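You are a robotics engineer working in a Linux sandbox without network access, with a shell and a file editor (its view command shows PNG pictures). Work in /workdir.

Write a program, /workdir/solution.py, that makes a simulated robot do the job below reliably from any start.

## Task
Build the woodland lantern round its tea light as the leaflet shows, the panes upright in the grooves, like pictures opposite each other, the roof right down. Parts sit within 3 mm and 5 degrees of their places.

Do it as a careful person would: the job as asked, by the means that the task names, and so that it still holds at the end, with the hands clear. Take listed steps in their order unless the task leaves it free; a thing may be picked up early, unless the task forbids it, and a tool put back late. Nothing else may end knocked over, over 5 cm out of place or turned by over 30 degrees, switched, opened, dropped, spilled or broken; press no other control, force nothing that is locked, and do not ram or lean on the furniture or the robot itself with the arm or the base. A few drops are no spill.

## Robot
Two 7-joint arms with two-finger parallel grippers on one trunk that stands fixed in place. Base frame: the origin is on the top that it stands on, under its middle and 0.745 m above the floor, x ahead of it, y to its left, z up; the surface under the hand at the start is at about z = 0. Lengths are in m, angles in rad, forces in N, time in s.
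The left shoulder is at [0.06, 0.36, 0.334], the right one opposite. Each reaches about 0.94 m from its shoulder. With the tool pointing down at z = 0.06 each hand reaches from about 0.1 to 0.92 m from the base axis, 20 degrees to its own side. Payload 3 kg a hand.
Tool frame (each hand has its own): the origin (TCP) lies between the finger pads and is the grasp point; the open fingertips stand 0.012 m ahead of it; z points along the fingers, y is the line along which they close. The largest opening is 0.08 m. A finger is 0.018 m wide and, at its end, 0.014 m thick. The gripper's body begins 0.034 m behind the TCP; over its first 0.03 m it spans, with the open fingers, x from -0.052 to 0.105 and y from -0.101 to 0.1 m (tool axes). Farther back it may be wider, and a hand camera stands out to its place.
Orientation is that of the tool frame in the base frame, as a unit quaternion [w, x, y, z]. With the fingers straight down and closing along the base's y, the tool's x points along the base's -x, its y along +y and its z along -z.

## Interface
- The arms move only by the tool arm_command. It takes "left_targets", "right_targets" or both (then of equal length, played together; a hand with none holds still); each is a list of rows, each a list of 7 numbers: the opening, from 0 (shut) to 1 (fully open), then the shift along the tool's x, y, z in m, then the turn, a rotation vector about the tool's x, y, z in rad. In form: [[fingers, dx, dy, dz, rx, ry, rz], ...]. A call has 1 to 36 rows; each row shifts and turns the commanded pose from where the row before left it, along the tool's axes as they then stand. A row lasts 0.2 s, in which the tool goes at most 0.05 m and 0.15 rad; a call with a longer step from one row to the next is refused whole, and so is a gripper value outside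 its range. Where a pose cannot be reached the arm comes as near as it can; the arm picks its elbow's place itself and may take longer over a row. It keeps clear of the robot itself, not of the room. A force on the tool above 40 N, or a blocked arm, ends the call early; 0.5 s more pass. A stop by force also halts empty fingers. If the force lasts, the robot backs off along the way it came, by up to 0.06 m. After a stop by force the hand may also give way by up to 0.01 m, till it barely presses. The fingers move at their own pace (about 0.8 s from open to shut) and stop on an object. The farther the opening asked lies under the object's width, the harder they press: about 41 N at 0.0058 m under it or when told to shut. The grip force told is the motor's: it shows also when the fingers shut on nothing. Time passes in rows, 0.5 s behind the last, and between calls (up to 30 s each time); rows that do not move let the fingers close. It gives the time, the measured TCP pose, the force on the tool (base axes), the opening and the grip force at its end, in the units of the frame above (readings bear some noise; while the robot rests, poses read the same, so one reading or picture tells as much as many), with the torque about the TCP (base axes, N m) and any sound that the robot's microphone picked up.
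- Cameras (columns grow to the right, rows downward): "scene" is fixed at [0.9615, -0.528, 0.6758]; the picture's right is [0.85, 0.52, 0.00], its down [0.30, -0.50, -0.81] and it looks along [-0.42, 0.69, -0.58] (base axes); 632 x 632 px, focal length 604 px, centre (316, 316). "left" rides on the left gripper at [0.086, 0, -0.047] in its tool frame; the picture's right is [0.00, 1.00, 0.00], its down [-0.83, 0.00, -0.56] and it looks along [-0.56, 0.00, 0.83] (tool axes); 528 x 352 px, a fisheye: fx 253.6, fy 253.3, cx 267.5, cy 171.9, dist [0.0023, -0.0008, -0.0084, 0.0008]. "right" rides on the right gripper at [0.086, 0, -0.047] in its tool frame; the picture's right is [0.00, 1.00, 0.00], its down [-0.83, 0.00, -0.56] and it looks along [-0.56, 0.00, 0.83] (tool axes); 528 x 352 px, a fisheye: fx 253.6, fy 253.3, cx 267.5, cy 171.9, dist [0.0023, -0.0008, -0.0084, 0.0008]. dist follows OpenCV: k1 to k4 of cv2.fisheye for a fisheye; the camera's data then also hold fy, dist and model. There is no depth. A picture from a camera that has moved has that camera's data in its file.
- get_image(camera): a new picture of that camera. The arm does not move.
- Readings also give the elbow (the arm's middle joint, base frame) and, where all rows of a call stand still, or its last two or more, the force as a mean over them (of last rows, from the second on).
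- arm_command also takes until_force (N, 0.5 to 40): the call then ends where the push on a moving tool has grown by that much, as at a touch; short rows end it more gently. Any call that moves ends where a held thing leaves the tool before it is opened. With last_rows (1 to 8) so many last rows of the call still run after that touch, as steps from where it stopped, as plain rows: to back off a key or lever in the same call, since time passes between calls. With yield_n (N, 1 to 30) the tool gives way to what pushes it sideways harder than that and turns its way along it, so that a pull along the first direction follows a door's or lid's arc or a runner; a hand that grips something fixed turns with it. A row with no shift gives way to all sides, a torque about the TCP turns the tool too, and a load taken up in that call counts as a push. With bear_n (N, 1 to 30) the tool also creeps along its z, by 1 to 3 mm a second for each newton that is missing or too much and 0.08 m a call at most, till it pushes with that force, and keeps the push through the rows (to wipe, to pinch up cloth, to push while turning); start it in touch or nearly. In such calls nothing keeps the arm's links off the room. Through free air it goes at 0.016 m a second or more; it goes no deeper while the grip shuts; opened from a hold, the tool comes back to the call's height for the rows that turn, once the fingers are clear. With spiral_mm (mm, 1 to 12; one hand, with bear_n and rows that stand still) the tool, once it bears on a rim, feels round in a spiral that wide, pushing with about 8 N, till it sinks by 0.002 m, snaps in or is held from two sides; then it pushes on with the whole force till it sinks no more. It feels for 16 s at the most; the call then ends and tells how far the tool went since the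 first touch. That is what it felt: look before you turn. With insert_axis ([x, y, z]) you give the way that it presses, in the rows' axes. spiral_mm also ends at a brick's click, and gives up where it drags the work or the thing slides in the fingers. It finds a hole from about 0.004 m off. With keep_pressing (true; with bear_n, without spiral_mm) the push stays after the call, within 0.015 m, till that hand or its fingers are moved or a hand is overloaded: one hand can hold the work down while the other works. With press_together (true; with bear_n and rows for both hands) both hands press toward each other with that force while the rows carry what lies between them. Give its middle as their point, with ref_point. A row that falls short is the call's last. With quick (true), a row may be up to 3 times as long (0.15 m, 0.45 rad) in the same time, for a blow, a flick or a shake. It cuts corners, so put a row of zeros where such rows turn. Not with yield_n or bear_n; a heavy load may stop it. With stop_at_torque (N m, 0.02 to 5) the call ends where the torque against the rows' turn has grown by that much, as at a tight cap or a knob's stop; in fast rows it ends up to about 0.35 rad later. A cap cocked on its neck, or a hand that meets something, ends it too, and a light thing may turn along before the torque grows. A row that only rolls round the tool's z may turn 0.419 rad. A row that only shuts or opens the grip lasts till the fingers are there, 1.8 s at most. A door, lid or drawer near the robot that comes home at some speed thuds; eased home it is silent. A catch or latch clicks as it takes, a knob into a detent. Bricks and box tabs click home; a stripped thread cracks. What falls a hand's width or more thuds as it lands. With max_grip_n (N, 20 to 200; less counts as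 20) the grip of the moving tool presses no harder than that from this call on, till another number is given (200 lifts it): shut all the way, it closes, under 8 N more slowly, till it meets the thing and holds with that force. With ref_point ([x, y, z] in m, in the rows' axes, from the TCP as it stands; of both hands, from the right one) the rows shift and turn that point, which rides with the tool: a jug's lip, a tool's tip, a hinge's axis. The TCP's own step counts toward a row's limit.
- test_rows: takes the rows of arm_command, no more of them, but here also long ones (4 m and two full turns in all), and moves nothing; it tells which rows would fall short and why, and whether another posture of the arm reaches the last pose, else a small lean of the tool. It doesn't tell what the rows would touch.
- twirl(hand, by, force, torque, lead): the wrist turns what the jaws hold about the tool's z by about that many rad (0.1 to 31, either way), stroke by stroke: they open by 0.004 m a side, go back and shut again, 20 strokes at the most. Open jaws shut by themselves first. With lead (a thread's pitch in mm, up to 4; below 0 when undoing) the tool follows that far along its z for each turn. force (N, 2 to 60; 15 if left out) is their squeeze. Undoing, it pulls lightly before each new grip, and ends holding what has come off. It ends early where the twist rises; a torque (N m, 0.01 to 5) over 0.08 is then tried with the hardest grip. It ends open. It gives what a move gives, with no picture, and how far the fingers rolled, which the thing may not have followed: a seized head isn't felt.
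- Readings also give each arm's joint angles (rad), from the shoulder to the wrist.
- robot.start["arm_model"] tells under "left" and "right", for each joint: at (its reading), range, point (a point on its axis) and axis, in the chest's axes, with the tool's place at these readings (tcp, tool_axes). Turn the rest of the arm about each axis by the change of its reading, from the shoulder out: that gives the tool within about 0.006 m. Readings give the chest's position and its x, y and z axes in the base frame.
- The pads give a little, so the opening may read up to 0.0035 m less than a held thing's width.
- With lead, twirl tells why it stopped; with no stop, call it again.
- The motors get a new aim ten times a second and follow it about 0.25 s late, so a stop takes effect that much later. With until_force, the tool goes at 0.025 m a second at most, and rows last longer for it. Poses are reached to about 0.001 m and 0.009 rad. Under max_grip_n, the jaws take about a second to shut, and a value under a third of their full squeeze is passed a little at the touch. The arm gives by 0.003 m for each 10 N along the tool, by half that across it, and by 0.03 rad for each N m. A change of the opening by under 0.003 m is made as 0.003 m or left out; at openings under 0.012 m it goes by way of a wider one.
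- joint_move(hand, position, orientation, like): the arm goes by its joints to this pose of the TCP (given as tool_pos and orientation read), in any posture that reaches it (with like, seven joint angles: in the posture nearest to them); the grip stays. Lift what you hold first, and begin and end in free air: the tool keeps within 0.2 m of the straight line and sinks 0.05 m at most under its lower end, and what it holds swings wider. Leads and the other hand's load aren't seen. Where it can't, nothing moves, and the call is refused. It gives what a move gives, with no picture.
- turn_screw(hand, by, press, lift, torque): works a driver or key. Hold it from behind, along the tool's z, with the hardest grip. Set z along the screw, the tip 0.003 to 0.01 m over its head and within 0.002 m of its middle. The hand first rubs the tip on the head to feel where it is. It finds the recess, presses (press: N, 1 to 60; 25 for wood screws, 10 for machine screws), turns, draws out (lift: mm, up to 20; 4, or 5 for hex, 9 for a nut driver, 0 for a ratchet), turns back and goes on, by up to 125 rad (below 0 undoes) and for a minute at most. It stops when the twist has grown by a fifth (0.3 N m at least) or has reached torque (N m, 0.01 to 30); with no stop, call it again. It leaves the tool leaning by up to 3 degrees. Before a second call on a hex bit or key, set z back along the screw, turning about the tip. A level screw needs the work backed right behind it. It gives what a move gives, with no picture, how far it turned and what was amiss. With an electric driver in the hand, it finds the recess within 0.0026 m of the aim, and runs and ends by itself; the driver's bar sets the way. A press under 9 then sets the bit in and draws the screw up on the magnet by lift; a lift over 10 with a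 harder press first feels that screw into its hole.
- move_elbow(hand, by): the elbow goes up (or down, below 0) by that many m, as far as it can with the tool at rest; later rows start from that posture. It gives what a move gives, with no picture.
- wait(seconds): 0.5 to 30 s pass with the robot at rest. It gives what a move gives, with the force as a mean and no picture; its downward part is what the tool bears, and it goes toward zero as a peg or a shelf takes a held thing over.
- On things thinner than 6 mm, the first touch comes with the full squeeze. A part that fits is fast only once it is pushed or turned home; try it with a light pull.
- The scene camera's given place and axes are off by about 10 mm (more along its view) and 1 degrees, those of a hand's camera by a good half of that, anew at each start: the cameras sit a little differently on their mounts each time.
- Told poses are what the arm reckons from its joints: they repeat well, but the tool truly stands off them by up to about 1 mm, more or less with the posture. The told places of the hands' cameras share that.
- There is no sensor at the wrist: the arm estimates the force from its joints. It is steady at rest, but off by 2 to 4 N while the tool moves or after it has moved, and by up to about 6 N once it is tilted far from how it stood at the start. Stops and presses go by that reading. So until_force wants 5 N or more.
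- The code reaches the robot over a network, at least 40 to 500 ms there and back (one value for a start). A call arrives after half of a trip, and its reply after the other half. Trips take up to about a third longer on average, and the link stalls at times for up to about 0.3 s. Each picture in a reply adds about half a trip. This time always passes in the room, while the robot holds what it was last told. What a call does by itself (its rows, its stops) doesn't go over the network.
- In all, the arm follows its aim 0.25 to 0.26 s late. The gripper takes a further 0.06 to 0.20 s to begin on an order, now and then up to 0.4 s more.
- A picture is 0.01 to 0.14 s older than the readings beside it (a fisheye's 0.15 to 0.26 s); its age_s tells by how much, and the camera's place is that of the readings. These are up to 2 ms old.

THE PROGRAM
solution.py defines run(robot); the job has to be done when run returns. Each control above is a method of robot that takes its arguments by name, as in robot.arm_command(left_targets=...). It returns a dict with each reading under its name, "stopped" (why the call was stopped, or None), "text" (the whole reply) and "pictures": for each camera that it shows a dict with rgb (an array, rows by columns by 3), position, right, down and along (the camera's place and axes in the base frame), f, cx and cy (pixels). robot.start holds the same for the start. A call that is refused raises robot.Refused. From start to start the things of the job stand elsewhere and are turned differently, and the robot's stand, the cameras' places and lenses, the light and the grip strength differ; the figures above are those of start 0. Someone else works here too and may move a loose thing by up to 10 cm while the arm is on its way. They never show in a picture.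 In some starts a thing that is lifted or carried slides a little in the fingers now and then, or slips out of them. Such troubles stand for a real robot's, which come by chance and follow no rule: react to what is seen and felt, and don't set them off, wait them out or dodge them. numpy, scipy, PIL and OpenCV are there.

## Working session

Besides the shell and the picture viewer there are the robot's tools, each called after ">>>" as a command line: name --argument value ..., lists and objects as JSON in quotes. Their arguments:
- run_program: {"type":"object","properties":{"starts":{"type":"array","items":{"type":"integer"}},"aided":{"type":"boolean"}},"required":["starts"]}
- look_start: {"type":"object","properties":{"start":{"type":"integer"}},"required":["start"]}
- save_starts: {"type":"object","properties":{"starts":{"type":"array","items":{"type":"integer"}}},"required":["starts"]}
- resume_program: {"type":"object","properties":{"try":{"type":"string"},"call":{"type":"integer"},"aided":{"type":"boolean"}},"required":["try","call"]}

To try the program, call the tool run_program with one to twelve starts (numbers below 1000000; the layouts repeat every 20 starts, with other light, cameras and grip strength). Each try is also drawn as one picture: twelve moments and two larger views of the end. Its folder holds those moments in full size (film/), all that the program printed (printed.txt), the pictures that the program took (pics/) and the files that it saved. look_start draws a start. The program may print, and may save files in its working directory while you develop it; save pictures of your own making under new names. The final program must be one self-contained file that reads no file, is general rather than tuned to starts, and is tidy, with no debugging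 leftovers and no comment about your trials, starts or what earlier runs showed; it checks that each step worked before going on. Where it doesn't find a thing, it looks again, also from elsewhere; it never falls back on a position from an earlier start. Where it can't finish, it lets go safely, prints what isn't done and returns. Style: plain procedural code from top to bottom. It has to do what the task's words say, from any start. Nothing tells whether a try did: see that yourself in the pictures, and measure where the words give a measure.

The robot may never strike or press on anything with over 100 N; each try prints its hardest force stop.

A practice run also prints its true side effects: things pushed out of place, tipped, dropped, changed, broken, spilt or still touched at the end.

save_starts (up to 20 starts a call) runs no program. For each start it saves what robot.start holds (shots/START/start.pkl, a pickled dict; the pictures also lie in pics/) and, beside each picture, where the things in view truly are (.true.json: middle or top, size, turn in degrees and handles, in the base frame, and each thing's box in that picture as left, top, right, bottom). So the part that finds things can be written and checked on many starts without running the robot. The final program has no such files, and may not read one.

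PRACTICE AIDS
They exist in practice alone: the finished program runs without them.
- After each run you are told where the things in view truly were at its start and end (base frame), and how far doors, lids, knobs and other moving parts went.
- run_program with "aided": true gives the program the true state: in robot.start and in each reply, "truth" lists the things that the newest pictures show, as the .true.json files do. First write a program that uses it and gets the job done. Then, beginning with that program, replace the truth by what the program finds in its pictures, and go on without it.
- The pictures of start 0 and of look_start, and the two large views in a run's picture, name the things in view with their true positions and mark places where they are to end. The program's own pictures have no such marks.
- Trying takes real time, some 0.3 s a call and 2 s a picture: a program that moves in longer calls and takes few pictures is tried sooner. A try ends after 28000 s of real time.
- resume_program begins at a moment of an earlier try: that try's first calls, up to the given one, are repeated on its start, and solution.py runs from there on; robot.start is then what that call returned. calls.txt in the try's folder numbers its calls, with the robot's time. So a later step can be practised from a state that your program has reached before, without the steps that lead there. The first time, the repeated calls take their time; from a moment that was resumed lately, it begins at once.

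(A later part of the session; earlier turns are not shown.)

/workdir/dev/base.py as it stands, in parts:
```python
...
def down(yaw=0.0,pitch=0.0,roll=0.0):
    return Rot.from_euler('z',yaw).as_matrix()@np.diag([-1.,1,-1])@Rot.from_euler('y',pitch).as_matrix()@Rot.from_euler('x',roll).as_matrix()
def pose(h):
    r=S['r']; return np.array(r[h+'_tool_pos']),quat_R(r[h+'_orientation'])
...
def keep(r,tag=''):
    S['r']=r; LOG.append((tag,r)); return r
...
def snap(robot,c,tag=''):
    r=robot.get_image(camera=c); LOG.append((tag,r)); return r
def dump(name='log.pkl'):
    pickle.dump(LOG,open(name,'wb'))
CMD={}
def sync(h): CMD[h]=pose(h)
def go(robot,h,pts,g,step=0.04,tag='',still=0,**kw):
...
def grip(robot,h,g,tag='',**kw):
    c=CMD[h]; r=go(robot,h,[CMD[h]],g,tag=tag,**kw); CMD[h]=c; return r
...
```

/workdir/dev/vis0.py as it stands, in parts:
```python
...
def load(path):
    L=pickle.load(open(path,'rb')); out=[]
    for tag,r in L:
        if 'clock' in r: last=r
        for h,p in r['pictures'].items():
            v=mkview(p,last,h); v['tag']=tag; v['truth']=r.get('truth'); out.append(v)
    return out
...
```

View /workdir/pics/a.png

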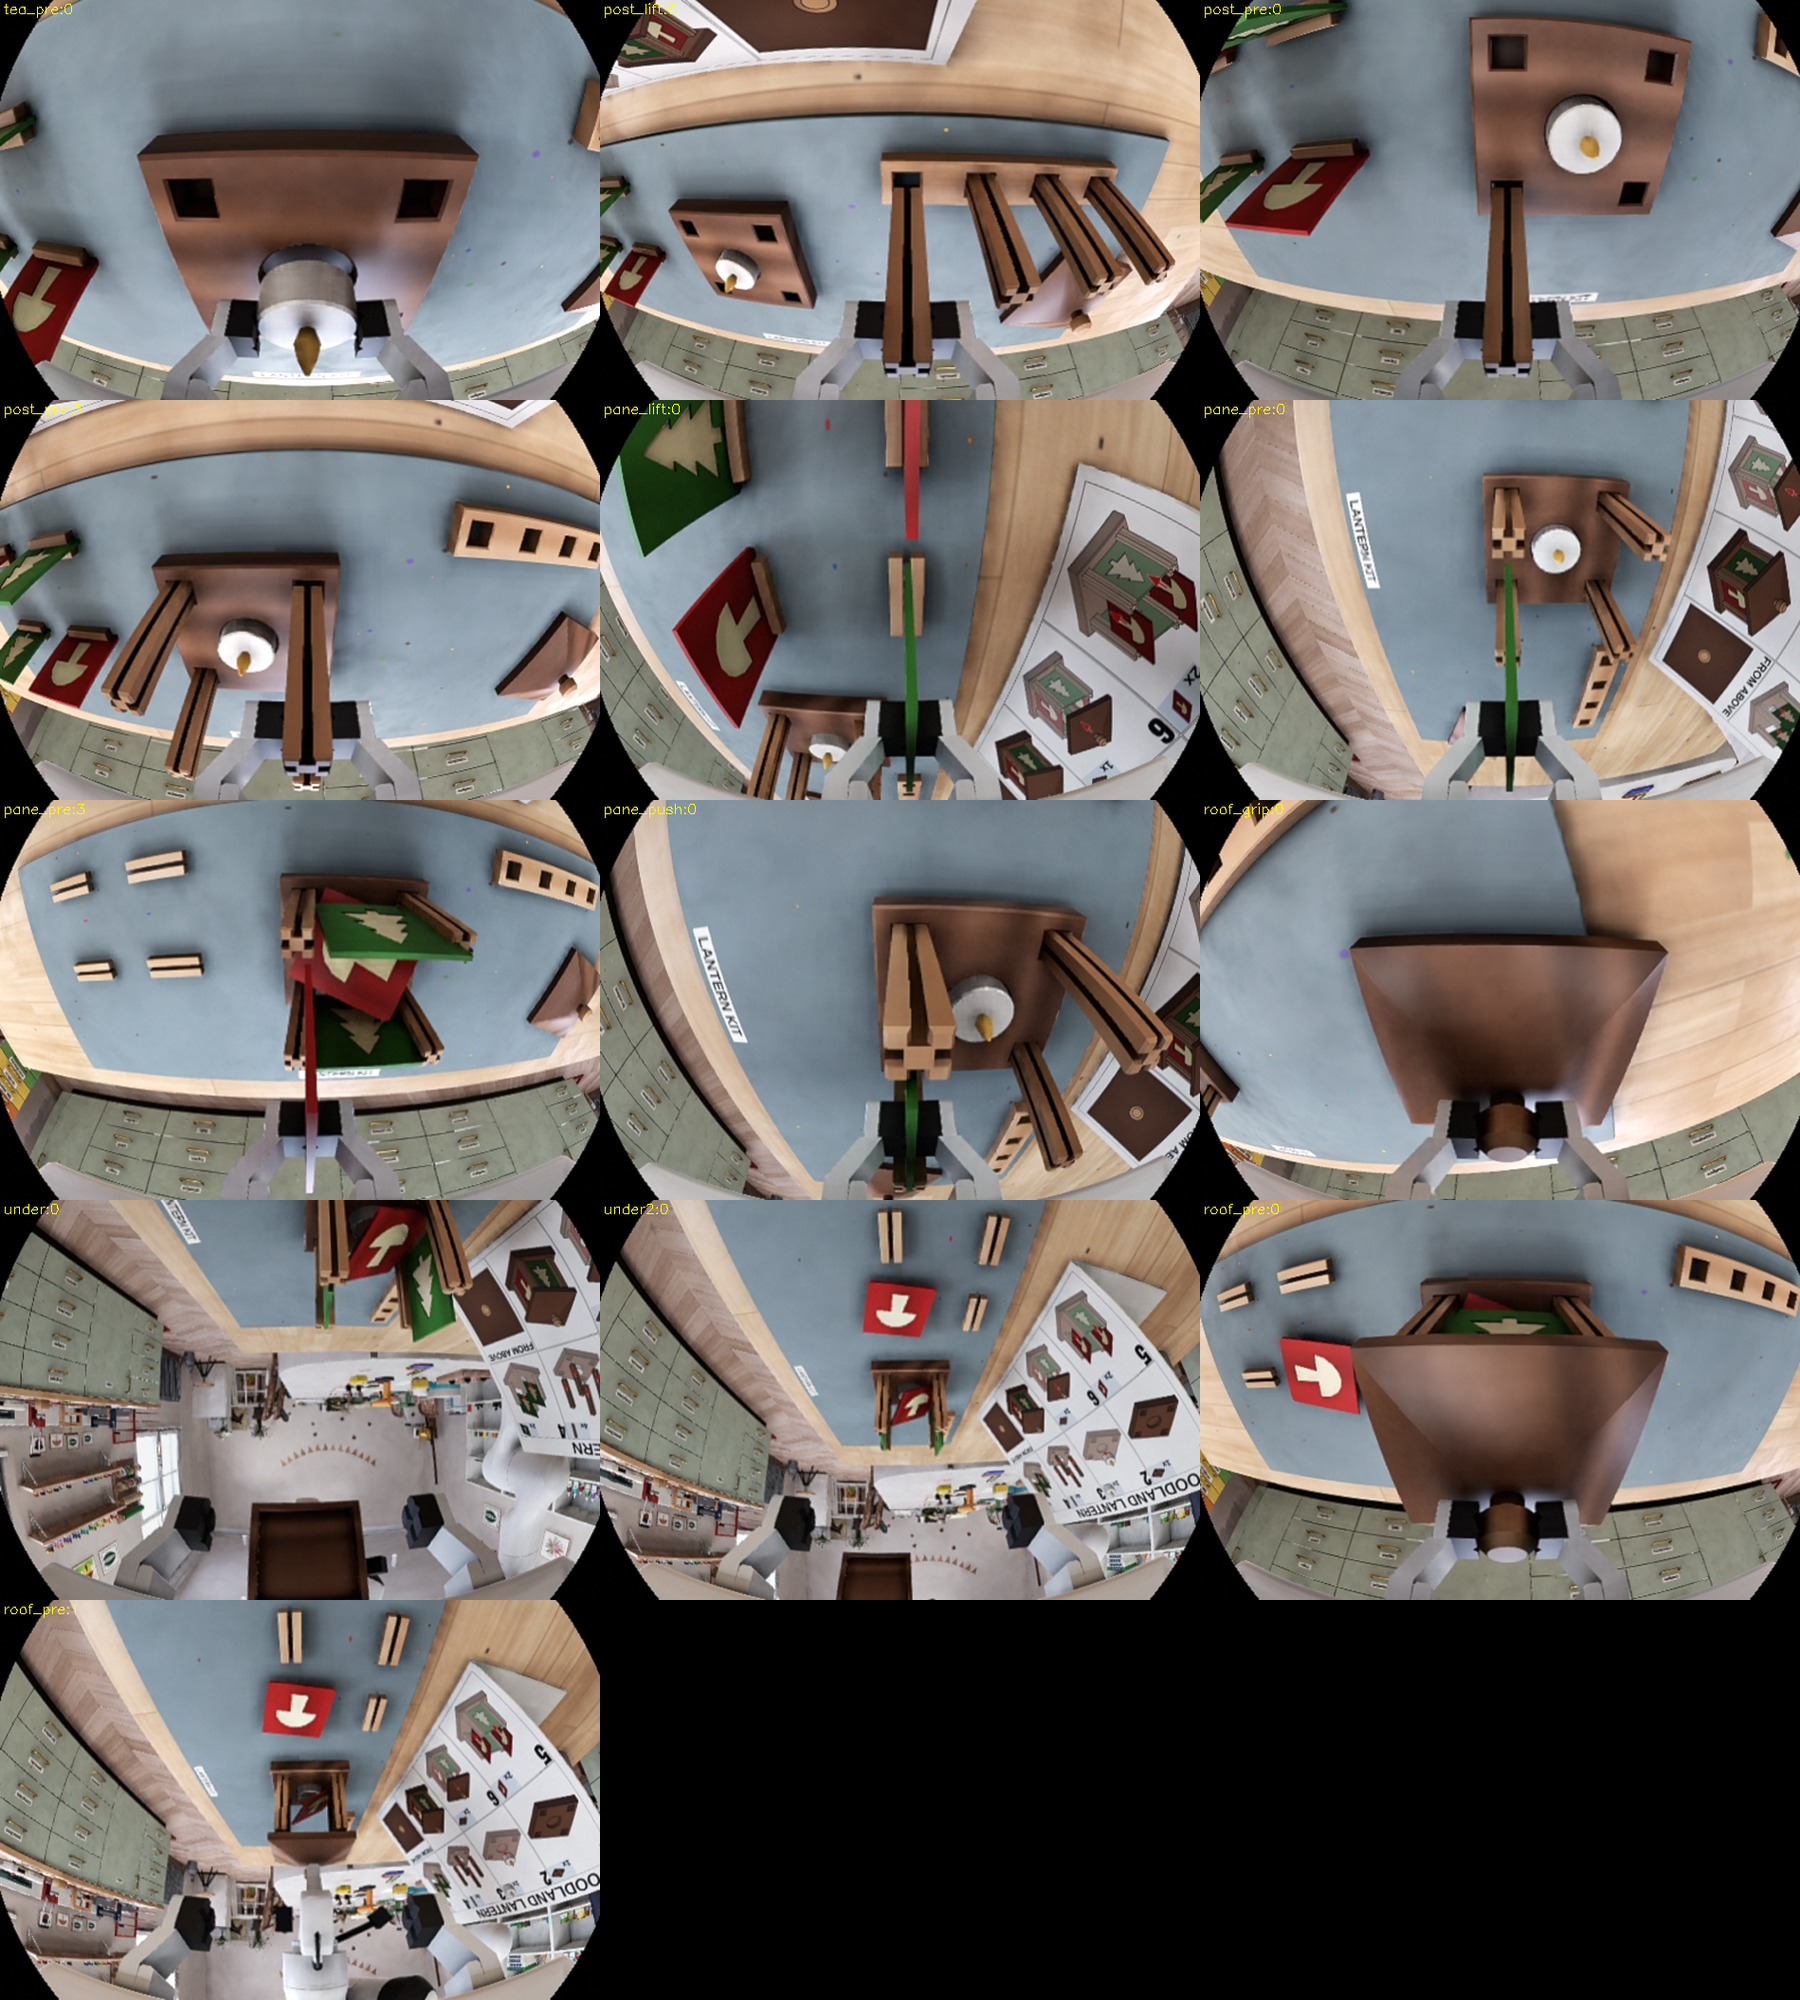

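```bash
cd /workdir; python3 -c "
import pickle
L=pickle.load(open('runs/005_start0/log.pkl','rb'))
print([(i,t) for i,(t,r) in enumerate(L) if t in('park','pane_pre','pane_push','pane_in')][:8])"; sed -n 84,104p runs/005_start0/calls.txt
cat dev/base.py > solution.py; cat >> solution.py <<'EOF'
def run(robot):
    keep(robot.start,'start')
    if 'clock' not in robot.start: keep(robot.wait(seconds=0.5))
    F=np.array([.49,.05,.029]); V=lambda p,z:np.array([p[0],p[1],z])
    def alltrue(r):
        print('   ',[(t['name'][:9],t['centre'],t['yaw'],t['tilt']) for t in r['truth'] if t['centre'][0]>.51 and abs(t['centre'][1]-.05)<.06 and t['centre'][0]<.55])
    go(robot,'left',[([.66,.26,.16],down(-2.2,-0.5))],1,tag='side'); snap(robot,'left','side')
    h='right'; sync(h); D=down(np.pi/2); Q=np.array([.53,.0505,0])
    for z in (.15,.13,.12,.115,.11,.106,.103,.10,.097):
        r=go(robot,h,[(V(Q,z),D)],0,step=.003,tag='pane_push',until_force=20); alltrue(snap(robot,'left','side'))
    grip(robot,h,.25,tag='pane_open')
    go(robot,h,[(V(Q,.16),D)],.25,step=.02,tag='pane_up'); alltrue(snap(robot,'left','side'))
    dump()
EOF
```

```text
[(1, 'park'), (87, 'park'), (97, 'pane_pre'), (98, 'pane_pre'), (99, 'pane_in'), (100, 'pane_in'), (101, 'pane_push'), (102, 'pane_push')]
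84 84.7 s arm_command
85 85.8 s arm_command
86 85.9 s get_image
87 88.3 s arm_command
88 91.7 s arm_command
89 91.8 s get_image
90 93.3 s arm_command
91 94.5 s arm_command
92 94.6 s get_image
93 95.8 s arm_command
94 96.0 s get_image
95 98.4 s arm_command
96 98.5 s get_image
97 99.4 s arm_command
98 99.5 s get_image
99 102.2 s arm_command
100 102.2 s get_image
101 105.8 s arm_command
102 105.9 s get_image
103 107.2 s arm_command
104 108.4 s arm_command
```

>>> resume_program --try "005_start0" --call 99 --aided true

```text
start 0: the program ran to its end; ended at 122 s after 23 calls; force stops 0; side effects: none; picture: runs/006_start0/film.png
truly, at the start (base frame, m): electric tea light middle [0.667, 0.159, 0.028], turned 166.0 degrees; grooved post middle [0.41, 0.196, 0.059], turned 90.0 degrees; grooved post middle [0.41, 0.242, 0.059], turned 90.0 degrees; grooved post middle [0.41, 0.288, 0.059], turned 90.0 degrees; grooved post middle [0.41, 0.334, 0.059], turned 90.0 degrees; fir pane middle [0.415, -0.115, 0.05], turned 90.0 degrees; toadstool pane middle [0.415, -0.22, 0.05], turned 90.0 degrees; toadstool pane middle [0.51, -0.115, 0.05], turned 90.0 degrees; fir pane middle [0.51, -0.22, 0.05], turned 90.0 degrees; lantern roof middle [0.555, 0.374, 0.036], turned 161.0 degrees; lantern foot middle [0.49, 0.05, 0.019], turned 90.0 degrees; lantern kit board middle [0.525, 0.05, 0.012], turned 90.0 degrees; lantern leaflet middle [0.231, 0.014, 0.133], turned 87.0 degrees
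truly, at the end (base frame, m): electric tea light middle [0.49, 0.049, 0.041], turned 166.0 degrees; grooved post middle [0.53, 0.01, 0.065], turned 90.0 degrees; grooved post middle [0.45, 0.01, 0.065], turned 90.0 degrees; grooved post middle [0.53, 0.09, 0.065], turned 90.0 degrees; grooved post middle [0.45, 0.09, 0.065], turned 90.0 degrees; fir pane middle [0.53, 0.051, 0.07], turned 90.0 degrees; toadstool pane middle [0.415, -0.22, 0.05], turned 90.0 degrees; toadstool pane middle [0.51, -0.115, 0.05], turned 90.0 degrees; fir pane middle [0.51, -0.22, 0.05], turned 90.0 degrees; lantern roof middle [0.555, 0.374, 0.036], turned 161.0 degrees; lantern foot middle [0.49, 0.05, 0.019], turned 90.0 degrees; lantern kit board middle [0.525, 0.05, 0.012], turned 90.0 degrees; lantern leaflet middle [0.231, 0.014, 0.133], turned 87.0 degrees
 ('grooved p', [0.53, 0.09, 0.065], 90.0, 1), ('fir pane', [0.531, 0.05, 0.1], 90.0, 0), ('lantern k', [0.525, 0.05, 0.012], 90.0, 0)]
pane_push r at [529.8  50.7 120.4] e [-0.2  0.2  0.4] [0 0 3] F [-0.5, 0.4, 1.9] op 0.0029 40.8 
    [('grooved p', [0.53, 0.009, 0.065], 89.0, 0), ('grooved p', [0.53, 0.091, 0.065], 90.0, 2), ('fir pane', [0.53, 0.051, 0.091], 90.0, 0), ('lantern k', [0.525, 0.05, 0.012], 90.0, 0)]
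pane_push r at [530.   50.5 114.9] e [ 0.   0.  -0.1] [0 0 3] F [-0.6, 0.2, 1.8] op 0.0029 40.8 
    [('grooved p', [0.53, 0.009, 0.065], 89.0, 0), ('grooved p', [0.53, 0.091, 0.065], 90.0, 2), ('fir pane', [0.53, 0.051, 0.086], 90.0, 0), ('lantern k', [0.525, 0.05, 0.012], 90.0, 0)]
pane_push r at [530.   50.3 109.3] e [ 0.  -0.2 -0.7] [0 0 3] F [-1.1, 0.5, 2.1] op 0.0029 40.9 
    [('grooved p', [0.53, 0.009, 0.065], 89.0, 0), ('grooved p', [0.53, 0.091, 0.065], 90.0, 2), ('fir pane', [0.53, 0.051, 0.08], 90.0, 0), ('lantern k', [0.525, 0.05, 0.012], 90.0, 0)]
pane_push r at [530.   50.7 107.2] e [0.  0.2 1.2] [ 0  0 -7] F [-0.9, 0.5, 1.6] op 0.0029 40.6 
    [('grooved p', [0.53, 0.01, 0.065], 90.0, 0), ('grooved p', [0.53, 0.091, 0.065], 90.0, 1), ('fir pane', [0.53, 0.051, 0.078], 90.0, 0), ('lantern k', [0.525, 0.05, 0.012], 90.0, 0)]
pane_push r at [529.8  50.4 102.6] e [-0.2 -0.1 -0.4] [-3  0  1] F [-0.5, 1.0, 1.5] op 0.0029 41.3 
    [('grooved p', [0.53, 0.01, 0.065], 90.0, 0), ('grooved p', [0.53, 0.09, 0.065], 90.0, 0), ('fir pane', [0.53, 0.051, 0.073], 90.0, 0), ('lantern k', [0.525, 0.05, 0.012], 90.0, 0)]
pane_push r at [530.   50.4 100.3] e [ 0.  -0.1  0.3] [0 0 1] F [-0.4, 0.9, 1.9] op 0.0029 41.5 
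    [('grooved p', [0.53, 0.01, 0.065], 90.0, 0), ('grooved p', [0.53, 0.09, 0.065], 90.0, 0), ('fir pane', [0.53, 0.051, 0.071], 90.0, 0), ('lantern k', [0.525, 0.05, 0.012], 90.0, 0)]
pane_push r at [530.3  50.6  99. ] e [0.3 0.1 2. ] [-3  0  1] F [-0.9, 0.7, 5.6] op 0.0029 41.5 
    [('grooved p', [0.53, 0.01, 0.065], 90.0, 0), ('grooved p', [0.53, 0.09, 0.065], 90.0, 0), ('fir pane', [0.53, 0.051, 0.07], 90.0, 0), ('lantern k', [0.525, 0.05, 0.012], 90.0, 0)]
pane_open r at [530.3  50.5  98.9] e [ 0.  -0.1 -0.1] [0 0 0] F [-0.4, 1.1, 1.9] op 0.0198 0.0 
pane_up r at [529.4  49.7 157.4] e [-0.6 -0.8 -2.6] [4 4 3] F [-0.2, 0.5, -0.3] op 0.0198 0.1 
    [('grooved p', [0.53, 0.01, 0.065], 90.0, 0), ('grooved p', [0.53, 0.09, 0.065], 90.0, 0), ('fir pane', [0.53, 0.051, 0.07], 90.0, 0), ('lantern k', [0.525, 0.05, 0.012], 90.0, 0)]
```

```bash
cd /workdir; cut -c1-200 runs/006_start0/printed.txt | head -8; python3 - <<'EOF'
import pickle,cv2,numpy as np
L=pickle.load(open('runs/006_start0/log.pkl','rb'))
P=[r['pictures']['left']['rgb'] for t,r in L if t=='side' and r['pictures']]
ims=[cv2.resize(P[i][40:300,140:400],None,fx=2.3,fy=2.3,interpolation=cv2.INTER_CUBIC) for i in (0,3,-1)]
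L=pickle.load(open('runs/005_start0/log.pkl','rb'))
u=[r['pictures']['right']['rgb'] for t,r in L if t=='under' and r['pictures']][0]
u=cv2.resize((255*(u[252:352,205:335]/255.)**.5).astype(np.uint8),(598*13//10,598),interpolation=cv2.INTER_CUBIC)
a=[r['pictures']['right']['rgb'] for t,r in L if t=='pane_pre' and r['pictures']][0]
a=cv2.resize(a[90:250,230:360],(486,598),interpolation=cv2.INTER_CUBIC)
b=[r['pictures']['left']['rgb'] for t,r in L if t=='post_pre' and r['pictures']][0]
b=cv2.resize(b[140:200,245:298],(1794-777-486,598),interpolation=cv2.INTER_CUBIC)
cv2.imwrite('pics/a.png',np.vstack([np.hstack(ims),np.hstack([u,a,b])])[...,::-1])
EOF
```

```text
side l at [660.5 259.7 159.7] e [ 0.5 -0.3 -0.3] [ 1 -6 -3] F [1.4, 0.3, 1.2] op 0.0794 0.0 
pane_push r at [530.1  50.4 150.2] e [ 0.1 -0.1  0.2] [ 0 -3  3] F [-0.6, 0.5, 2.3] op 0.0029 41.2 
    [('grooved p', [0.53, 0.008, 0.065], 90.0, 2), ('grooved p', [0.53, 0.09, 0.065], 90.0, 1), ('fir pane', [0.53, 0.051, 0.121], 90.0, 0), ('lantern k', [0.525, 0.05, 0.012], 90.0, 0)]
pane_push r at [530.5  50.  128.9] e [ 0.5 -0.5 -1.1] [ 0  0 -7] F [-0.8, 1.1, 1.7] op 0.0029 41.4 
    [('grooved p', [0.53, 0.009, 0.065], 90.0, 0), ('grooved p', [0.53, 0.09, 0.065], 90.0, 1), ('fir pane', [0.531, 0.05, 0.1], 90.0, 0), ('lantern k', [0.525, 0.05, 0.012], 90.0, 0)]
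pane_push r at [529.8  50.7 120.4] e [-0.2  0.2  0.4] [0 0 3] F [-0.5, 0.4, 1.9] op 0.0029 40.8 
    [('grooved p', [0.53, 0.009, 0.065], 89.0, 0), ('grooved p', [0.53, 0.091, 0.065], 90.0, 2), ('fir pane', [0.53, 0.051, 0.091], 90.0, 0), ('lantern k', [0.525, 0.05, 0.012], 90.0, 0)]
pane_push r at [530.   50.5 114.9] e [ 0.   0.  -0.1] [0 0 3] F [-0.6, 0.2, 1.8] op 0.0029 40.8 
```

View /workdir/pics/a.png

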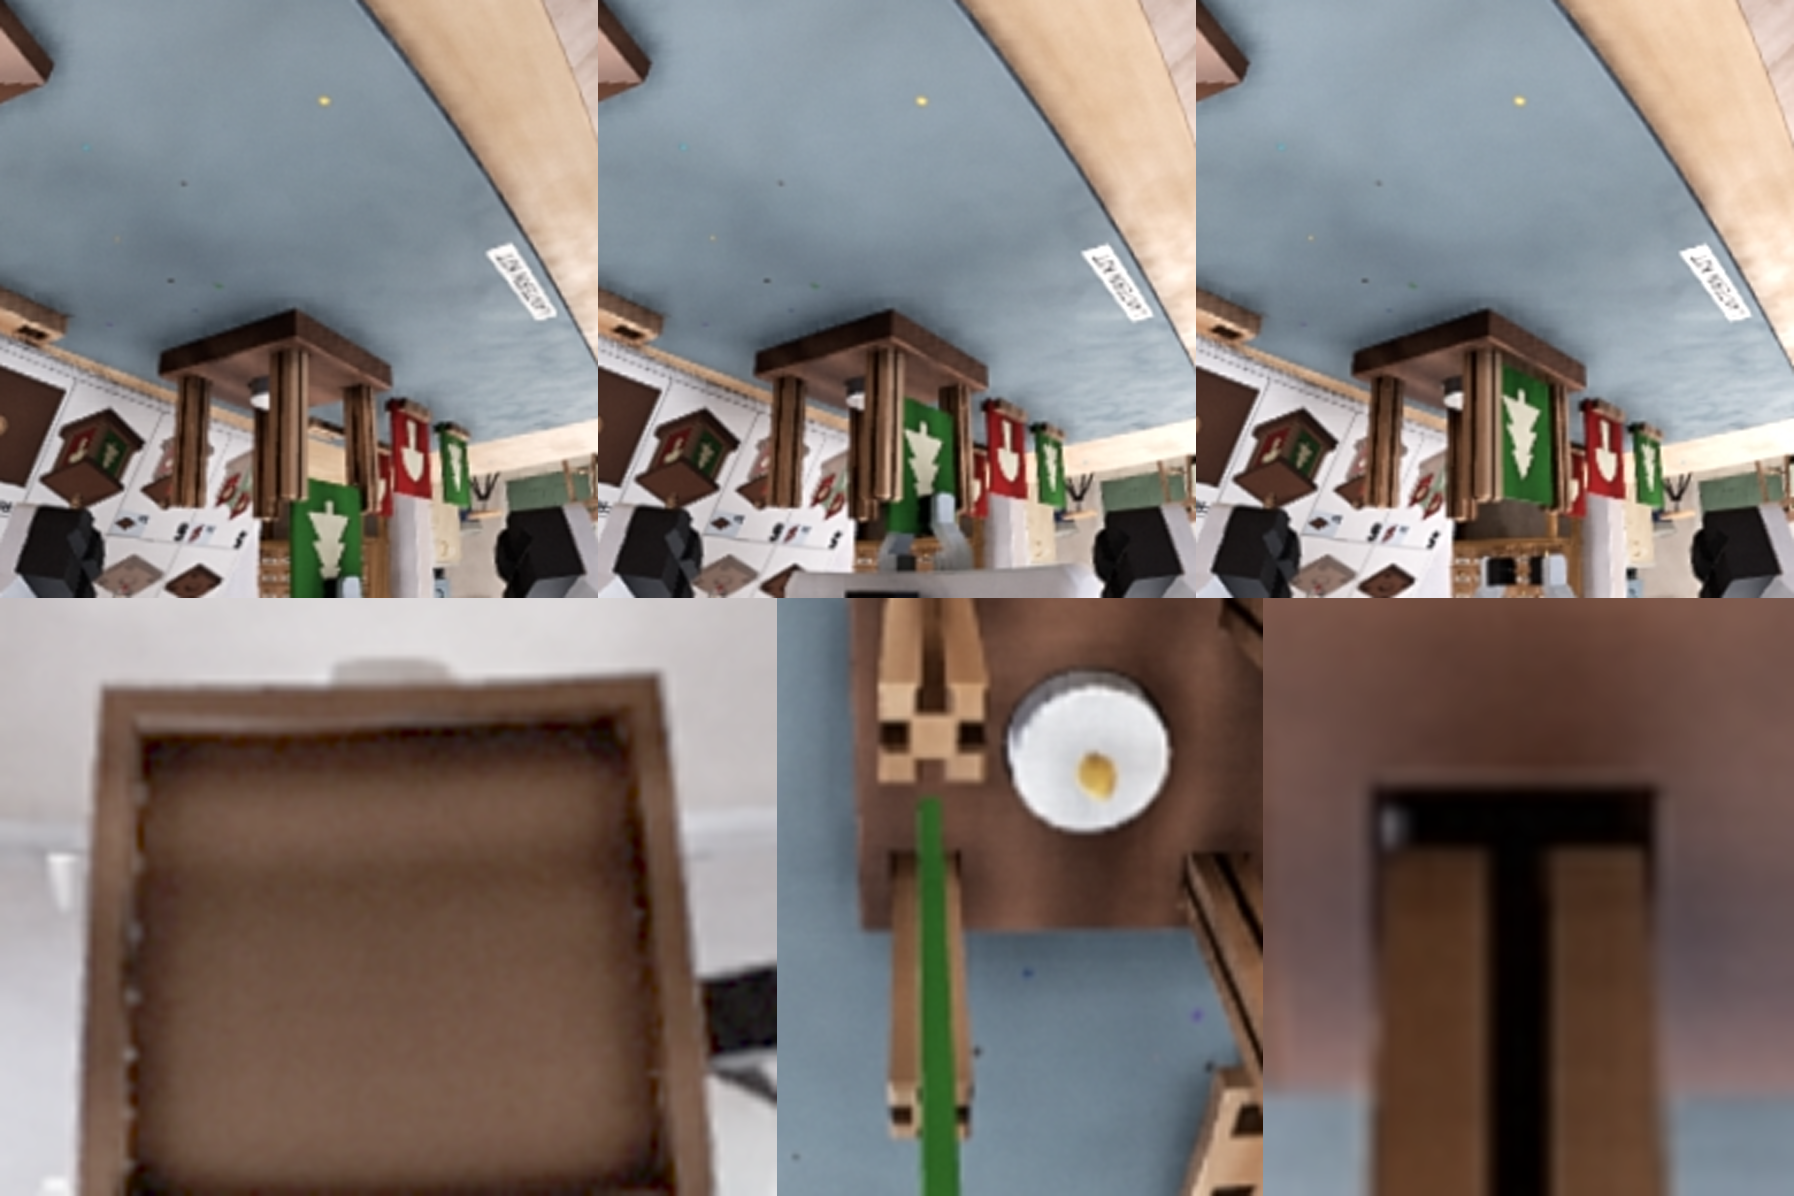

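```bash
cd /workdir; cat dev/base.py > solution.py; cat >> solution.py <<'EOF'
def run(robot):
    sys.stdout=open('log.txt','w')
    try: job(robot)
    finally: dump(); sys.stdout.flush()
def job(robot):
    keep(robot.start,'start')
    T=robot.start['truth']
    get=lambda n:[t for t in T if n in t['name']]
    V=lambda p,z:np.array([p[0],p[1],z])
    def see(h,tag,name,near):
        r=snap(robot,h,tag); c=[t for t in r['truth'] if name in t['name']]
        if not c:
            r=snap(robot,'scene',tag); c=[t for t in r['truth'] if name in t['name']]
        t=min(c,key=lambda t:np.linalg.norm(np.array(t['centre'])-near))
        print('   TRUE',tag,t['centre'],t['yaw'],t['tilt'],'rel',np.round((np.array(t['centre'])-pose(h)[0])*1e3,1),'exp',np.round((np.array(t['centre'])-near)*1e3,1))
        return t
    F=np.array(get('foot')[0]['centre'])
    go(robot,'right',[([0.5,F[1]-0.35,0.3],down())],1,tag='park')
    sync('left')
    def part(h,name,t,G,zg,op,Q,D,zc,zb,zend,yawfree=False):
        P=np.array(t['centre']); high=.14
        for k in range(3):
            go(robot,h,[(V(CMD[h][0],max(high,CMD[h][0][2])),CMD[h][1]),(V(P,high),G)],op,tag=name+'_over'); t=see(h,name+'_over',name,P)
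            if np.linalg.norm(t['centre']-P)<.003: break
            P=np.array(t['centre'])
        if yawfree:
            G=down((np.radians(t['yaw'])+np.pi/4)%(np.pi/2)-np.pi/4); go(robot,h,[(V(P,high),G)],op)
        go(robot,h,[(V(P,zg),G)],op,step=.02,tag=name+'_at'); see(h,name+'_at',name,P)
        grip(robot,h,0,tag=name+'_grip'); dz=zg-P[2]
        go(robot,h,[(V(P,zg+.03),G)],0,step=.01,tag=name+'_lift'); see(h,name+'_lift',name,V(P,zg+.03-dz))
        r=go(robot,h,[(V(P,zc),G),(V(Q,zc),D)],0,tag=name+'_high'); t=see(h,name+'_high',name,V(Q,zc-dz))
        if r[h+'_opening']<.001:
            print('LOST'); snap(robot,'scene','lost'); grip(robot,h,op); return
        go(robot,h,[(V(Q,zb+dz),D)],0,tag=name+'_pre'); t=see(h,name+'_pre',name,V(Q,zb))
        for k in range(4):
            A=V(CMD[h][0]+Q-t['centre'],zb+dz) if np.linalg.norm((Q-t['centre'])[:2])>.0009 else CMD[h][0]
            go(robot,h,[(V(A,zb+dz),D)],0,tag=name+'_fix')
            for j in range(3):
                r=go(robot,h,[(V(A,zend+dz-.002),D)],0,step=.003,tag=name+'_in',until_force=10+5*j)
                if pose(h)[0][2]<zend+dz+.001 or pose(h)[0][2]>zb+dz-.009: break
            t=see(h,name+'_in',name,V(Q,zend))
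            if t['centre'][2]<zend+.0025: break
            go(robot,h,[(V(A,zb+dz),D)],0,tag=name+'_back'); t=see(h,name+'_back',name,V(Q,zb))
        grip(robot,h,op*.85,tag=name+'_open')
        go(robot,h,[(V(Q,max(.15,pose(h)[0][2]+.03)),D)],op*.85,step=.02,tag=name+'_up'); see(h,name+'_up',name,V(Q,zend))
    D=down()
    part('left','tea',get('tea')[0],D,.030,.75,F,D,.08,.053,.041)
    for t,s in zip(get('post'),[(1,-1),(-1,-1),(1,1),(-1,1)]):
        part('left','post',t,D,.096,.4,F+[s[0]*.04,s[1]*.04,0],D,.215,.084,.065)
    go(robot,'left',[([0.5,F[1]+0.3,0.25],down())],1,tag='park')
    G=down(np.pi/2)
    for t,s in zip(get('fir')+get('toad'),[(1,0),(-1,0),(0,1),(0,-1)]):
        part('right',t['name'][:3],t,G,.079,.3,F+[s[0]*.04,s[1]*.04,0],G if s[0] else D,.205,.161,.070)
    go(robot,'right',[([0.5,F[1]-0.3,0.25],down())],1,tag='park')
    part('left','roof',get('roof')[0],D,.056,.6,F,D,.2,.148,.134,True)
    snap(robot,'scene','end')
EOF
```

```text
(no output)
```

>>> run_program --starts '[1,2,3,4,5,6,7,8]' --aided true

```text
start 1: the program ran to its end; ended at 263 s after 261 calls; force stops 0; side effects: wl pane2 on the floor; picture: runs/007_start1/film.png
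truly, at the start (base frame, m): electric tea light middle [0.61, 0.152, 0.028], turned -55.0 degrees; grooved post middle [0.41, 0.196, 0.059], turned 90.0 degrees; grooved post middle [0.41, 0.242, 0.059], turned 90.0 degrees; grooved post middle [0.41, 0.288, 0.059], turned 90.0 degrees; grooved post middle [0.41, 0.334, 0.059], turned 90.0 degrees; fir pane middle [0.415, -0.115, 0.05], turned 90.0 degrees; toadstool pane middle [0.415, -0.22, 0.05], turned 90.0 degrees; toadstool pane middle [0.51, -0.115, 0.05], turned 90.0 degrees; fir pane middle [0.51, -0.22, 0.05], turned 90.0 degrees; lantern roof middle [0.569, 0.382, 0.036], turned 71.0 degrees; lantern foot middle [0.49, 0.05, 0.019], turned 90.0 degrees; lantern kit board middle [0.525, 0.05, 0.012], turned 90.0 degrees; lantern leaflet middle [0.238, 0.039, 0.133], turned 85.0 degrees
truly, at the end (base frame, m): electric tea light middle [0.466, 0.03, 0.04], turned -74.0 degrees; grooved post middle [0.49, -0.025, 0.066], turned 69.0 degrees; grooved post middle [0.412, 0.007, 0.065], turned 69.0 degrees; grooved post middle [0.518, 0.054, 0.065], turned 69.0 degrees; grooved post middle [0.443, 0.081, 0.065], turned 69.0 degrees; fir pane middle [0.478, 0.032, 0.066], turned 7.0 degrees; toadstool pane middle [0.564, -0.053, 0.011], turned 93.0 degrees; fir pane middle [0.37, 0.065, 0.02], turned 75.0 degrees; lantern roof middle [0.481, 0.008, 0.091], turned 85.0 degrees; lantern foot middle [0.466, 0.029, 0.019], turned 69.0 degrees; lantern kit board middle [0.525, 0.05, 0.012], turned 90.0 degrees; lantern leaflet middle [0.238, 0.039, 0.133], turned 85.0 degrees

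start 2: the program ran to its end; ended at 204 s after 175 calls; force stops 0; side effects: none; picture: runs/007_start2/film.png
truly, at the start (base frame, m): electric tea light middle [0.696, 0.191, 0.028], turned -111.0 degrees; grooved post middle [0.46, 0.196, 0.059], turned 90.0 degrees; grooved post middle [0.46, 0.242, 0.059], turned 90.0 degrees; grooved post middle [0.46, 0.288, 0.059], turned 90.0 degrees; grooved post middle [0.46, 0.334, 0.059], turned 90.0 degrees; fir pane middle [0.465, -0.115, 0.05], turned 90.0 degrees; toadstool pane middle [0.465, -0.22, 0.05], turned 90.0 degrees; toadstool pane middle [0.56, -0.115, 0.05], turned 90.0 degrees; fir pane middle [0.56, -0.22, 0.05], turned 90.0 degrees; lantern roof middle [0.631, 0.346, 0.036], turned 98.0 degrees; lantern foot middle [0.54, 0.05, 0.019], turned 90.0 degrees; lantern kit board middle [0.575, 0.05, 0.012], turned 90.0 degrees
truly, at the end (base frame, m): grooved post middle [0.58, 0.01, 0.065], turned 90.0 degrees; grooved post middle [0.5, 0.009, 0.065], turned 90.0 degrees; grooved post middle [0.58, 0.09, 0.065], turned 90.0 degrees; grooved post middle [0.5, 0.09, 0.065], turned 90.0 degrees; fir pane middle [0.58, 0.05, 0.07], turned 90.0 degrees; toadstool pane middle [0.54, 0.09, 0.07], turned 0.0 degrees; toadstool pane middle [0.54, 0.009, 0.07], turned 0.0 degrees; fir pane middle [0.5, 0.05, 0.07], turned 90.0 degrees; lantern roof middle [0.54, 0.049, 0.135], turned 90.0 degrees; lantern foot middle [0.54, 0.05, 0.019], turned 90.0 degrees; lantern kit board middle [0.575, 0.05, 0.012], turned 90.0 degrees; lantern leaflet middle [0.294, 0.081, 0.133], turned 88.0 degrees

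start 3: the program ran to its end; ended at 258 s after 175 calls; force stops 0; side effects: none; picture: runs/007_start3/film.png
truly, at the start (base frame, m): electric tea light middle [0.578, 0.217, 0.028], turned 100.0 degrees; grooved post middle [0.36, 0.196, 0.059], turned 90.0 degrees; grooved post middle [0.36, 0.242, 0.059], turned 90.0 degrees; grooved post middle [0.36, 0.288, 0.059], turned 90.0 degrees; grooved post middle [0.36, 0.334, 0.059], turned 90.0 degrees; fir pane middle [0.365, -0.115, 0.05], turned 90.0 degrees; toadstool pane middle [0.365, -0.22, 0.05], turned 90.0 degrees; toadstool pane middle [0.46, -0.115, 0.05], turned 90.0 degrees; fir pane middle [0.46, -0.22, 0.05], turned 90.0 degrees; lantern roof middle [0.45, 0.328, 0.036], turned -77.0 degrees; lantern foot middle [0.44, 0.05, 0.019], turned 90.0 degrees; lantern kit board middle [0.475, 0.05, 0.012], turned 90.0 degrees
truly, at the end (base frame, m): grooved post middle [0.48, 0.011, 0.065], turned 90.0 degrees; grooved post middle [0.4, 0.01, 0.065], turned 90.0 degrees; grooved post middle [0.48, 0.09, 0.065], turned 90.0 degrees; grooved post middle [0.4, 0.091, 0.065], turned 90.0 degrees; fir pane middle [0.48, 0.051, 0.07], turned 90.0 degrees; toadstool pane middle [0.441, 0.091, 0.07], turned 0.0 degrees; toadstool pane middle [0.441, 0.01, 0.07], turned 0.0 degrees; fir pane middle [0.4, 0.05, 0.07], turned 90.0 degrees; lantern roof middle [0.44, 0.05, 0.135], turned -90.0 degrees; lantern foot middle [0.44, 0.051, 0.019], turned 90.0 degrees; lantern kit board middle [0.475, 0.05, 0.012], turned 90.0 degrees; lantern leaflet middle [0.189, -0.027, 0.133], turned 95.0 degrees

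start 4: the program ran to its end; ended at 218 s after 175 calls; force stops 0; side effects: wl light broken; picture: runs/007_start4/film.png
truly, at the start (base frame, m): electric tea light middle [0.665, 0.186, 0.028], turned -130.0 degrees; grooved post middle [0.41, 0.146, 0.059], turned 90.0 degrees; grooved post middle [0.41, 0.192, 0.059], turned 90.0 degrees; grooved post middle [0.41, 0.238, 0.059], turned 90.0 degrees; grooved post middle [0.41, 0.284, 0.059], turned 90.0 degrees; fir pane middle [0.415, -0.165, 0.05], turned 90.0 degrees; toadstool pane middle [0.415, -0.27, 0.05], turned 90.0 degrees; toadstool pane middle [0.51, -0.165, 0.05], turned 90.0 degrees; fir pane middle [0.51, -0.27, 0.05], turned 90.0 degrees; lantern roof middle [0.557, 0.344, 0.036], turned -151.0 degrees; lantern leaflet middle [0.241, 0.041, 0.133], turned 89.0 degrees; lantern foot middle [0.49, 0.0, 0.019], turned 90.0 degrees; lantern kit board middle [0.525, 0.0, 0.012], turned 90.0 degrees
truly, at the end (base frame, m): grooved post middle [0.53, -0.04, 0.065], turned 90.0 degrees; grooved post middle [0.45, -0.04, 0.065], turned 90.0 degrees; grooved post middle [0.529, 0.04, 0.065], turned 90.0 degrees; grooved post middle [0.45, 0.04, 0.065], turned 90.0 degrees; fir pane middle [0.53, 0.0, 0.07], turned 90.0 degrees; toadstool pane middle [0.49, 0.04, 0.07], turned 0.0 degrees; toadstool pane middle [0.49, -0.04, 0.07], turned 0.0 degrees; fir pane middle [0.45, 0.0, 0.07], turned 90.0 degrees; lantern roof middle [0.49, 0.0, 0.135], turned -180.0 degrees; lantern foot middle [0.49, 0.0, 0.019], turned 90.0 degrees; lantern kit board middle [0.525, 0.0, 0.012], turned 90.0 degrees; lantern leaflet middle [0.241, 0.041, 0.133], turned 89.0 degrees

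start 5: the program ran to its end; ended at 183 s after 175 calls; force stops 0; side effects: none; picture: runs/007_start5/film.png
truly, at the start (base frame, m): electric tea light middle [0.695, 0.136, 0.028], turned -99.0 degrees; grooved post middle [0.46, 0.096, 0.059], turned 90.0 degrees; grooved post middle [0.46, 0.142, 0.059], turned 90.0 degrees; grooved post middle [0.46, 0.188, 0.059], turned 90.0 degrees; grooved post middle [0.46, 0.234, 0.059], turned 90.0 degrees; fir pane middle [0.465, -0.215, 0.05], turned 90.0 degrees; toadstool pane middle [0.465, -0.32, 0.05], turned 90.0 degrees; toadstool pane middle [0.56, -0.215, 0.05], turned 90.0 degrees; fir pane middle [0.56, -0.32, 0.05], turned 90.0 degrees; lantern roof middle [0.576, 0.208, 0.036], turned -91.0 degrees; lantern foot middle [0.54, -0.05, 0.019], turned 90.0 degrees; lantern kit board middle [0.575, -0.05, 0.012], turned 90.0 degrees; lantern leaflet middle [0.297, -0.173, 0.133], turned 91.0 degrees
truly, at the end (base frame, m): grooved post middle [0.58, -0.09, 0.065], turned 89.0 degrees; grooved post middle [0.5, -0.09, 0.065], turned 90.0 degrees; grooved post middle [0.58, -0.01, 0.065], turned 90.0 degrees; grooved post middle [0.5, -0.01, 0.065], turned 90.0 degrees; fir pane middle [0.58, -0.05, 0.07], turned 90.0 degrees; toadstool pane middle [0.54, -0.01, 0.07], turned 0.0 degrees; toadstool pane middle [0.54, -0.09, 0.07], turned 0.0 degrees; fir pane middle [0.5, -0.05, 0.07], turned 89.0 degrees; lantern roof middle [0.54, -0.05, 0.135], turned -90.0 degrees; lantern foot middle [0.54, -0.05, 0.019], turned 90.0 degrees; lantern kit board middle [0.575, -0.05, 0.012], turned 90.0 degrees; lantern leaflet middle [0.297, -0.173, 0.133], turned 91.0 degrees

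start 6: the program ran to its end; ended at 215 s after 180 calls; force stops 0; side effects: none; picture: runs/007_start6/film.png
truly, at the start (base frame, m): electric tea light middle [0.68, 0.186, 0.028], turned 48.0 degrees; grooved post middle [0.46, 0.246, 0.059], turned 90.0 degrees; grooved post middle [0.46, 0.292, 0.059], turned 90.0 degrees; grooved post middle [0.46, 0.338, 0.059], turned 90.0 degrees; grooved post middle [0.46, 0.384, 0.059], turned 90.0 degrees; fir pane middle [0.465, -0.065, 0.05], turned 90.0 degrees; toadstool pane middle [0.465, -0.17, 0.05], turned 90.0 degrees; toadstool pane middle [0.56, -0.065, 0.05], turned 90.0 degrees; fir pane middle [0.56, -0.17, 0.05], turned 90.0 degrees; lantern roof middle [0.573, 0.351, 0.036], turned -30.0 degrees; lantern foot middle [0.54, 0.1, 0.019], turned 90.0 degrees; lantern kit board middle [0.575, 0.1, 0.012], turned 90.0 degrees; lantern leaflet middle [0.279, 0.064, 0.133], turned 92.0 degrees
truly, at the end (base frame, m): grooved post middle [0.58, 0.06, 0.065], turned 90.0 degrees; grooved post middle [0.5, 0.06, 0.065], turned 91.0 degrees; grooved post middle [0.58, 0.14, 0.065], turned 90.0 degrees; grooved post middle [0.5, 0.14, 0.065], turned 90.0 degrees; fir pane middle [0.58, 0.1, 0.07], turned 90.0 degrees; toadstool pane middle [0.541, 0.06, 0.07], turned 0.0 degrees; fir pane middle [0.5, 0.1, 0.07], turned 90.0 degrees; lantern roof middle [0.541, 0.099, 0.135], turned 0.0 degrees; lantern foot middle [0.54, 0.1, 0.019], turned 90.0 degrees; lantern kit board middle [0.575, 0.1, 0.012], turned 90.0 degrees; lantern leaflet middle [0.279, 0.064, 0.133], turned 92.0 degrees

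start 7: the program ran to its end; ended at 233 s after 225 calls; force stops 0; side effects: none; picture: runs/007_start7/film.png
truly, at the start (base frame, m): electric tea light middle [0.651, 0.213, 0.028], turned -156.0 degrees; grooved post middle [0.41, 0.196, 0.059], turned 90.0 degrees; grooved post middle [0.41, 0.242, 0.059], turned 90.0 degrees; grooved post middle [0.41, 0.288, 0.059], turned 90.0 degrees; grooved post middle [0.41, 0.334, 0.059], turned 90.0 degrees; fir pane middle [0.415, -0.115, 0.05], turned 90.0 degrees; toadstool pane middle [0.415, -0.22, 0.05], turned 90.0 degrees; toadstool pane middle [0.51, -0.115, 0.05], turned 90.0 degrees; fir pane middle [0.51, -0.22, 0.05], turned 90.0 degrees; lantern roof middle [0.513, 0.277, 0.036], turned 16.0 degrees; lantern foot middle [0.49, 0.05, 0.019], turned 90.0 degrees; lantern kit board middle [0.525, 0.05, 0.012], turned 90.0 degrees; lantern leaflet middle [0.244, 0.038, 0.133], turned 93.0 degrees
truly, at the end (base frame, m): electric tea light middle [0.494, 0.045, 0.041], turned -152.0 degrees; grooved post middle [0.536, 0.008, 0.065], turned 93.0 degrees; grooved post middle [0.456, 0.003, 0.065], turned 94.0 degrees; grooved post middle [0.531, 0.087, 0.065], turned 93.0 degrees; grooved post middle [0.451, 0.083, 0.065], turned 93.0 degrees; fir pane middle [0.533, 0.048, 0.07], turned 94.0 degrees; toadstool pane middle [0.491, 0.085, 0.07], turned 4.0 degrees; toadstool pane middle [0.503, -0.079, 0.019], turned 52.0 degrees; fir pane middle [0.454, 0.042, 0.07], turned 93.0 degrees; lantern roof middle [0.49, 0.052, 0.139], turned 0.0 degrees; lantern foot middle [0.494, 0.045, 0.019], turned 94.0 degrees; lantern kit board middle [0.525, 0.05, 0.012], turned 90.0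 degrees; lantern leaflet middle [0.244, 0.038, 0.133], turned 93.0 degrees

start 8: the program ran to its end; ended at 229 s after 176 calls; force stops 0; side effects: none; picture: runs/007_start8/film.png
truly, at the start (base frame, m): electric tea light middle [0.714, 0.175, 0.028], turned -58.0 degrees; grooved post middle [0.46, 0.146, 0.059], turned 90.0 degrees; grooved post middle [0.46, 0.192, 0.059], turned 90.0 degrees; grooved post middle [0.46, 0.238, 0.059], turned 90.0 degrees; grooved post middle [0.46, 0.284, 0.059], turned 90.0 degrees; fir pane middle [0.465, -0.165, 0.05], turned 90.0 degrees; toadstool pane middle [0.465, -0.27, 0.05], turned 90.0 degrees; toadstool pane middle [0.56, -0.165, 0.05], turned 90.0 degrees; fir pane middle [0.56, -0.27, 0.05], turned 90.0 degrees; lantern roof middle [0.602, 0.308, 0.036], turned -142.0 degrees; lantern foot middle [0.54, 0.0, 0.019], turned 90.0 degrees; lantern kit board middle [0.575, 0.0, 0.012], turned 90.0 degrees; lantern leaflet middle [0.284, -0.025, 0.133], turned 86.0 degrees
truly, at the end (base frame, m): grooved post middle [0.58, -0.04, 0.065], turned 90.0 degrees; grooved post middle [0.5, -0.04, 0.065], turned 90.0 degrees; grooved post middle [0.58, 0.04, 0.065], turned 90.0 degrees; grooved post middle [0.5, 0.04, 0.065], turned 90.0 degrees; fir pane middle [0.58, 0.0, 0.07], turned 90.0 degrees; toadstool pane middle [0.54, -0.04, 0.07], turned 0.0 degrees; fir pane middle [0.5, 0.001, 0.07], turned 90.0 degrees; lantern roof middle [0.54, 0.0, 0.135], turned 180.0 degrees; lantern foot middle [0.54, 0.0, 0.019], turned 90.0 degrees; lantern kit board middle [0.575, 0.0, 0.012], turned 90.0 degrees; lantern leaflet middle [0.284, -0.025, 0.133], turned 86.0 degrees
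```

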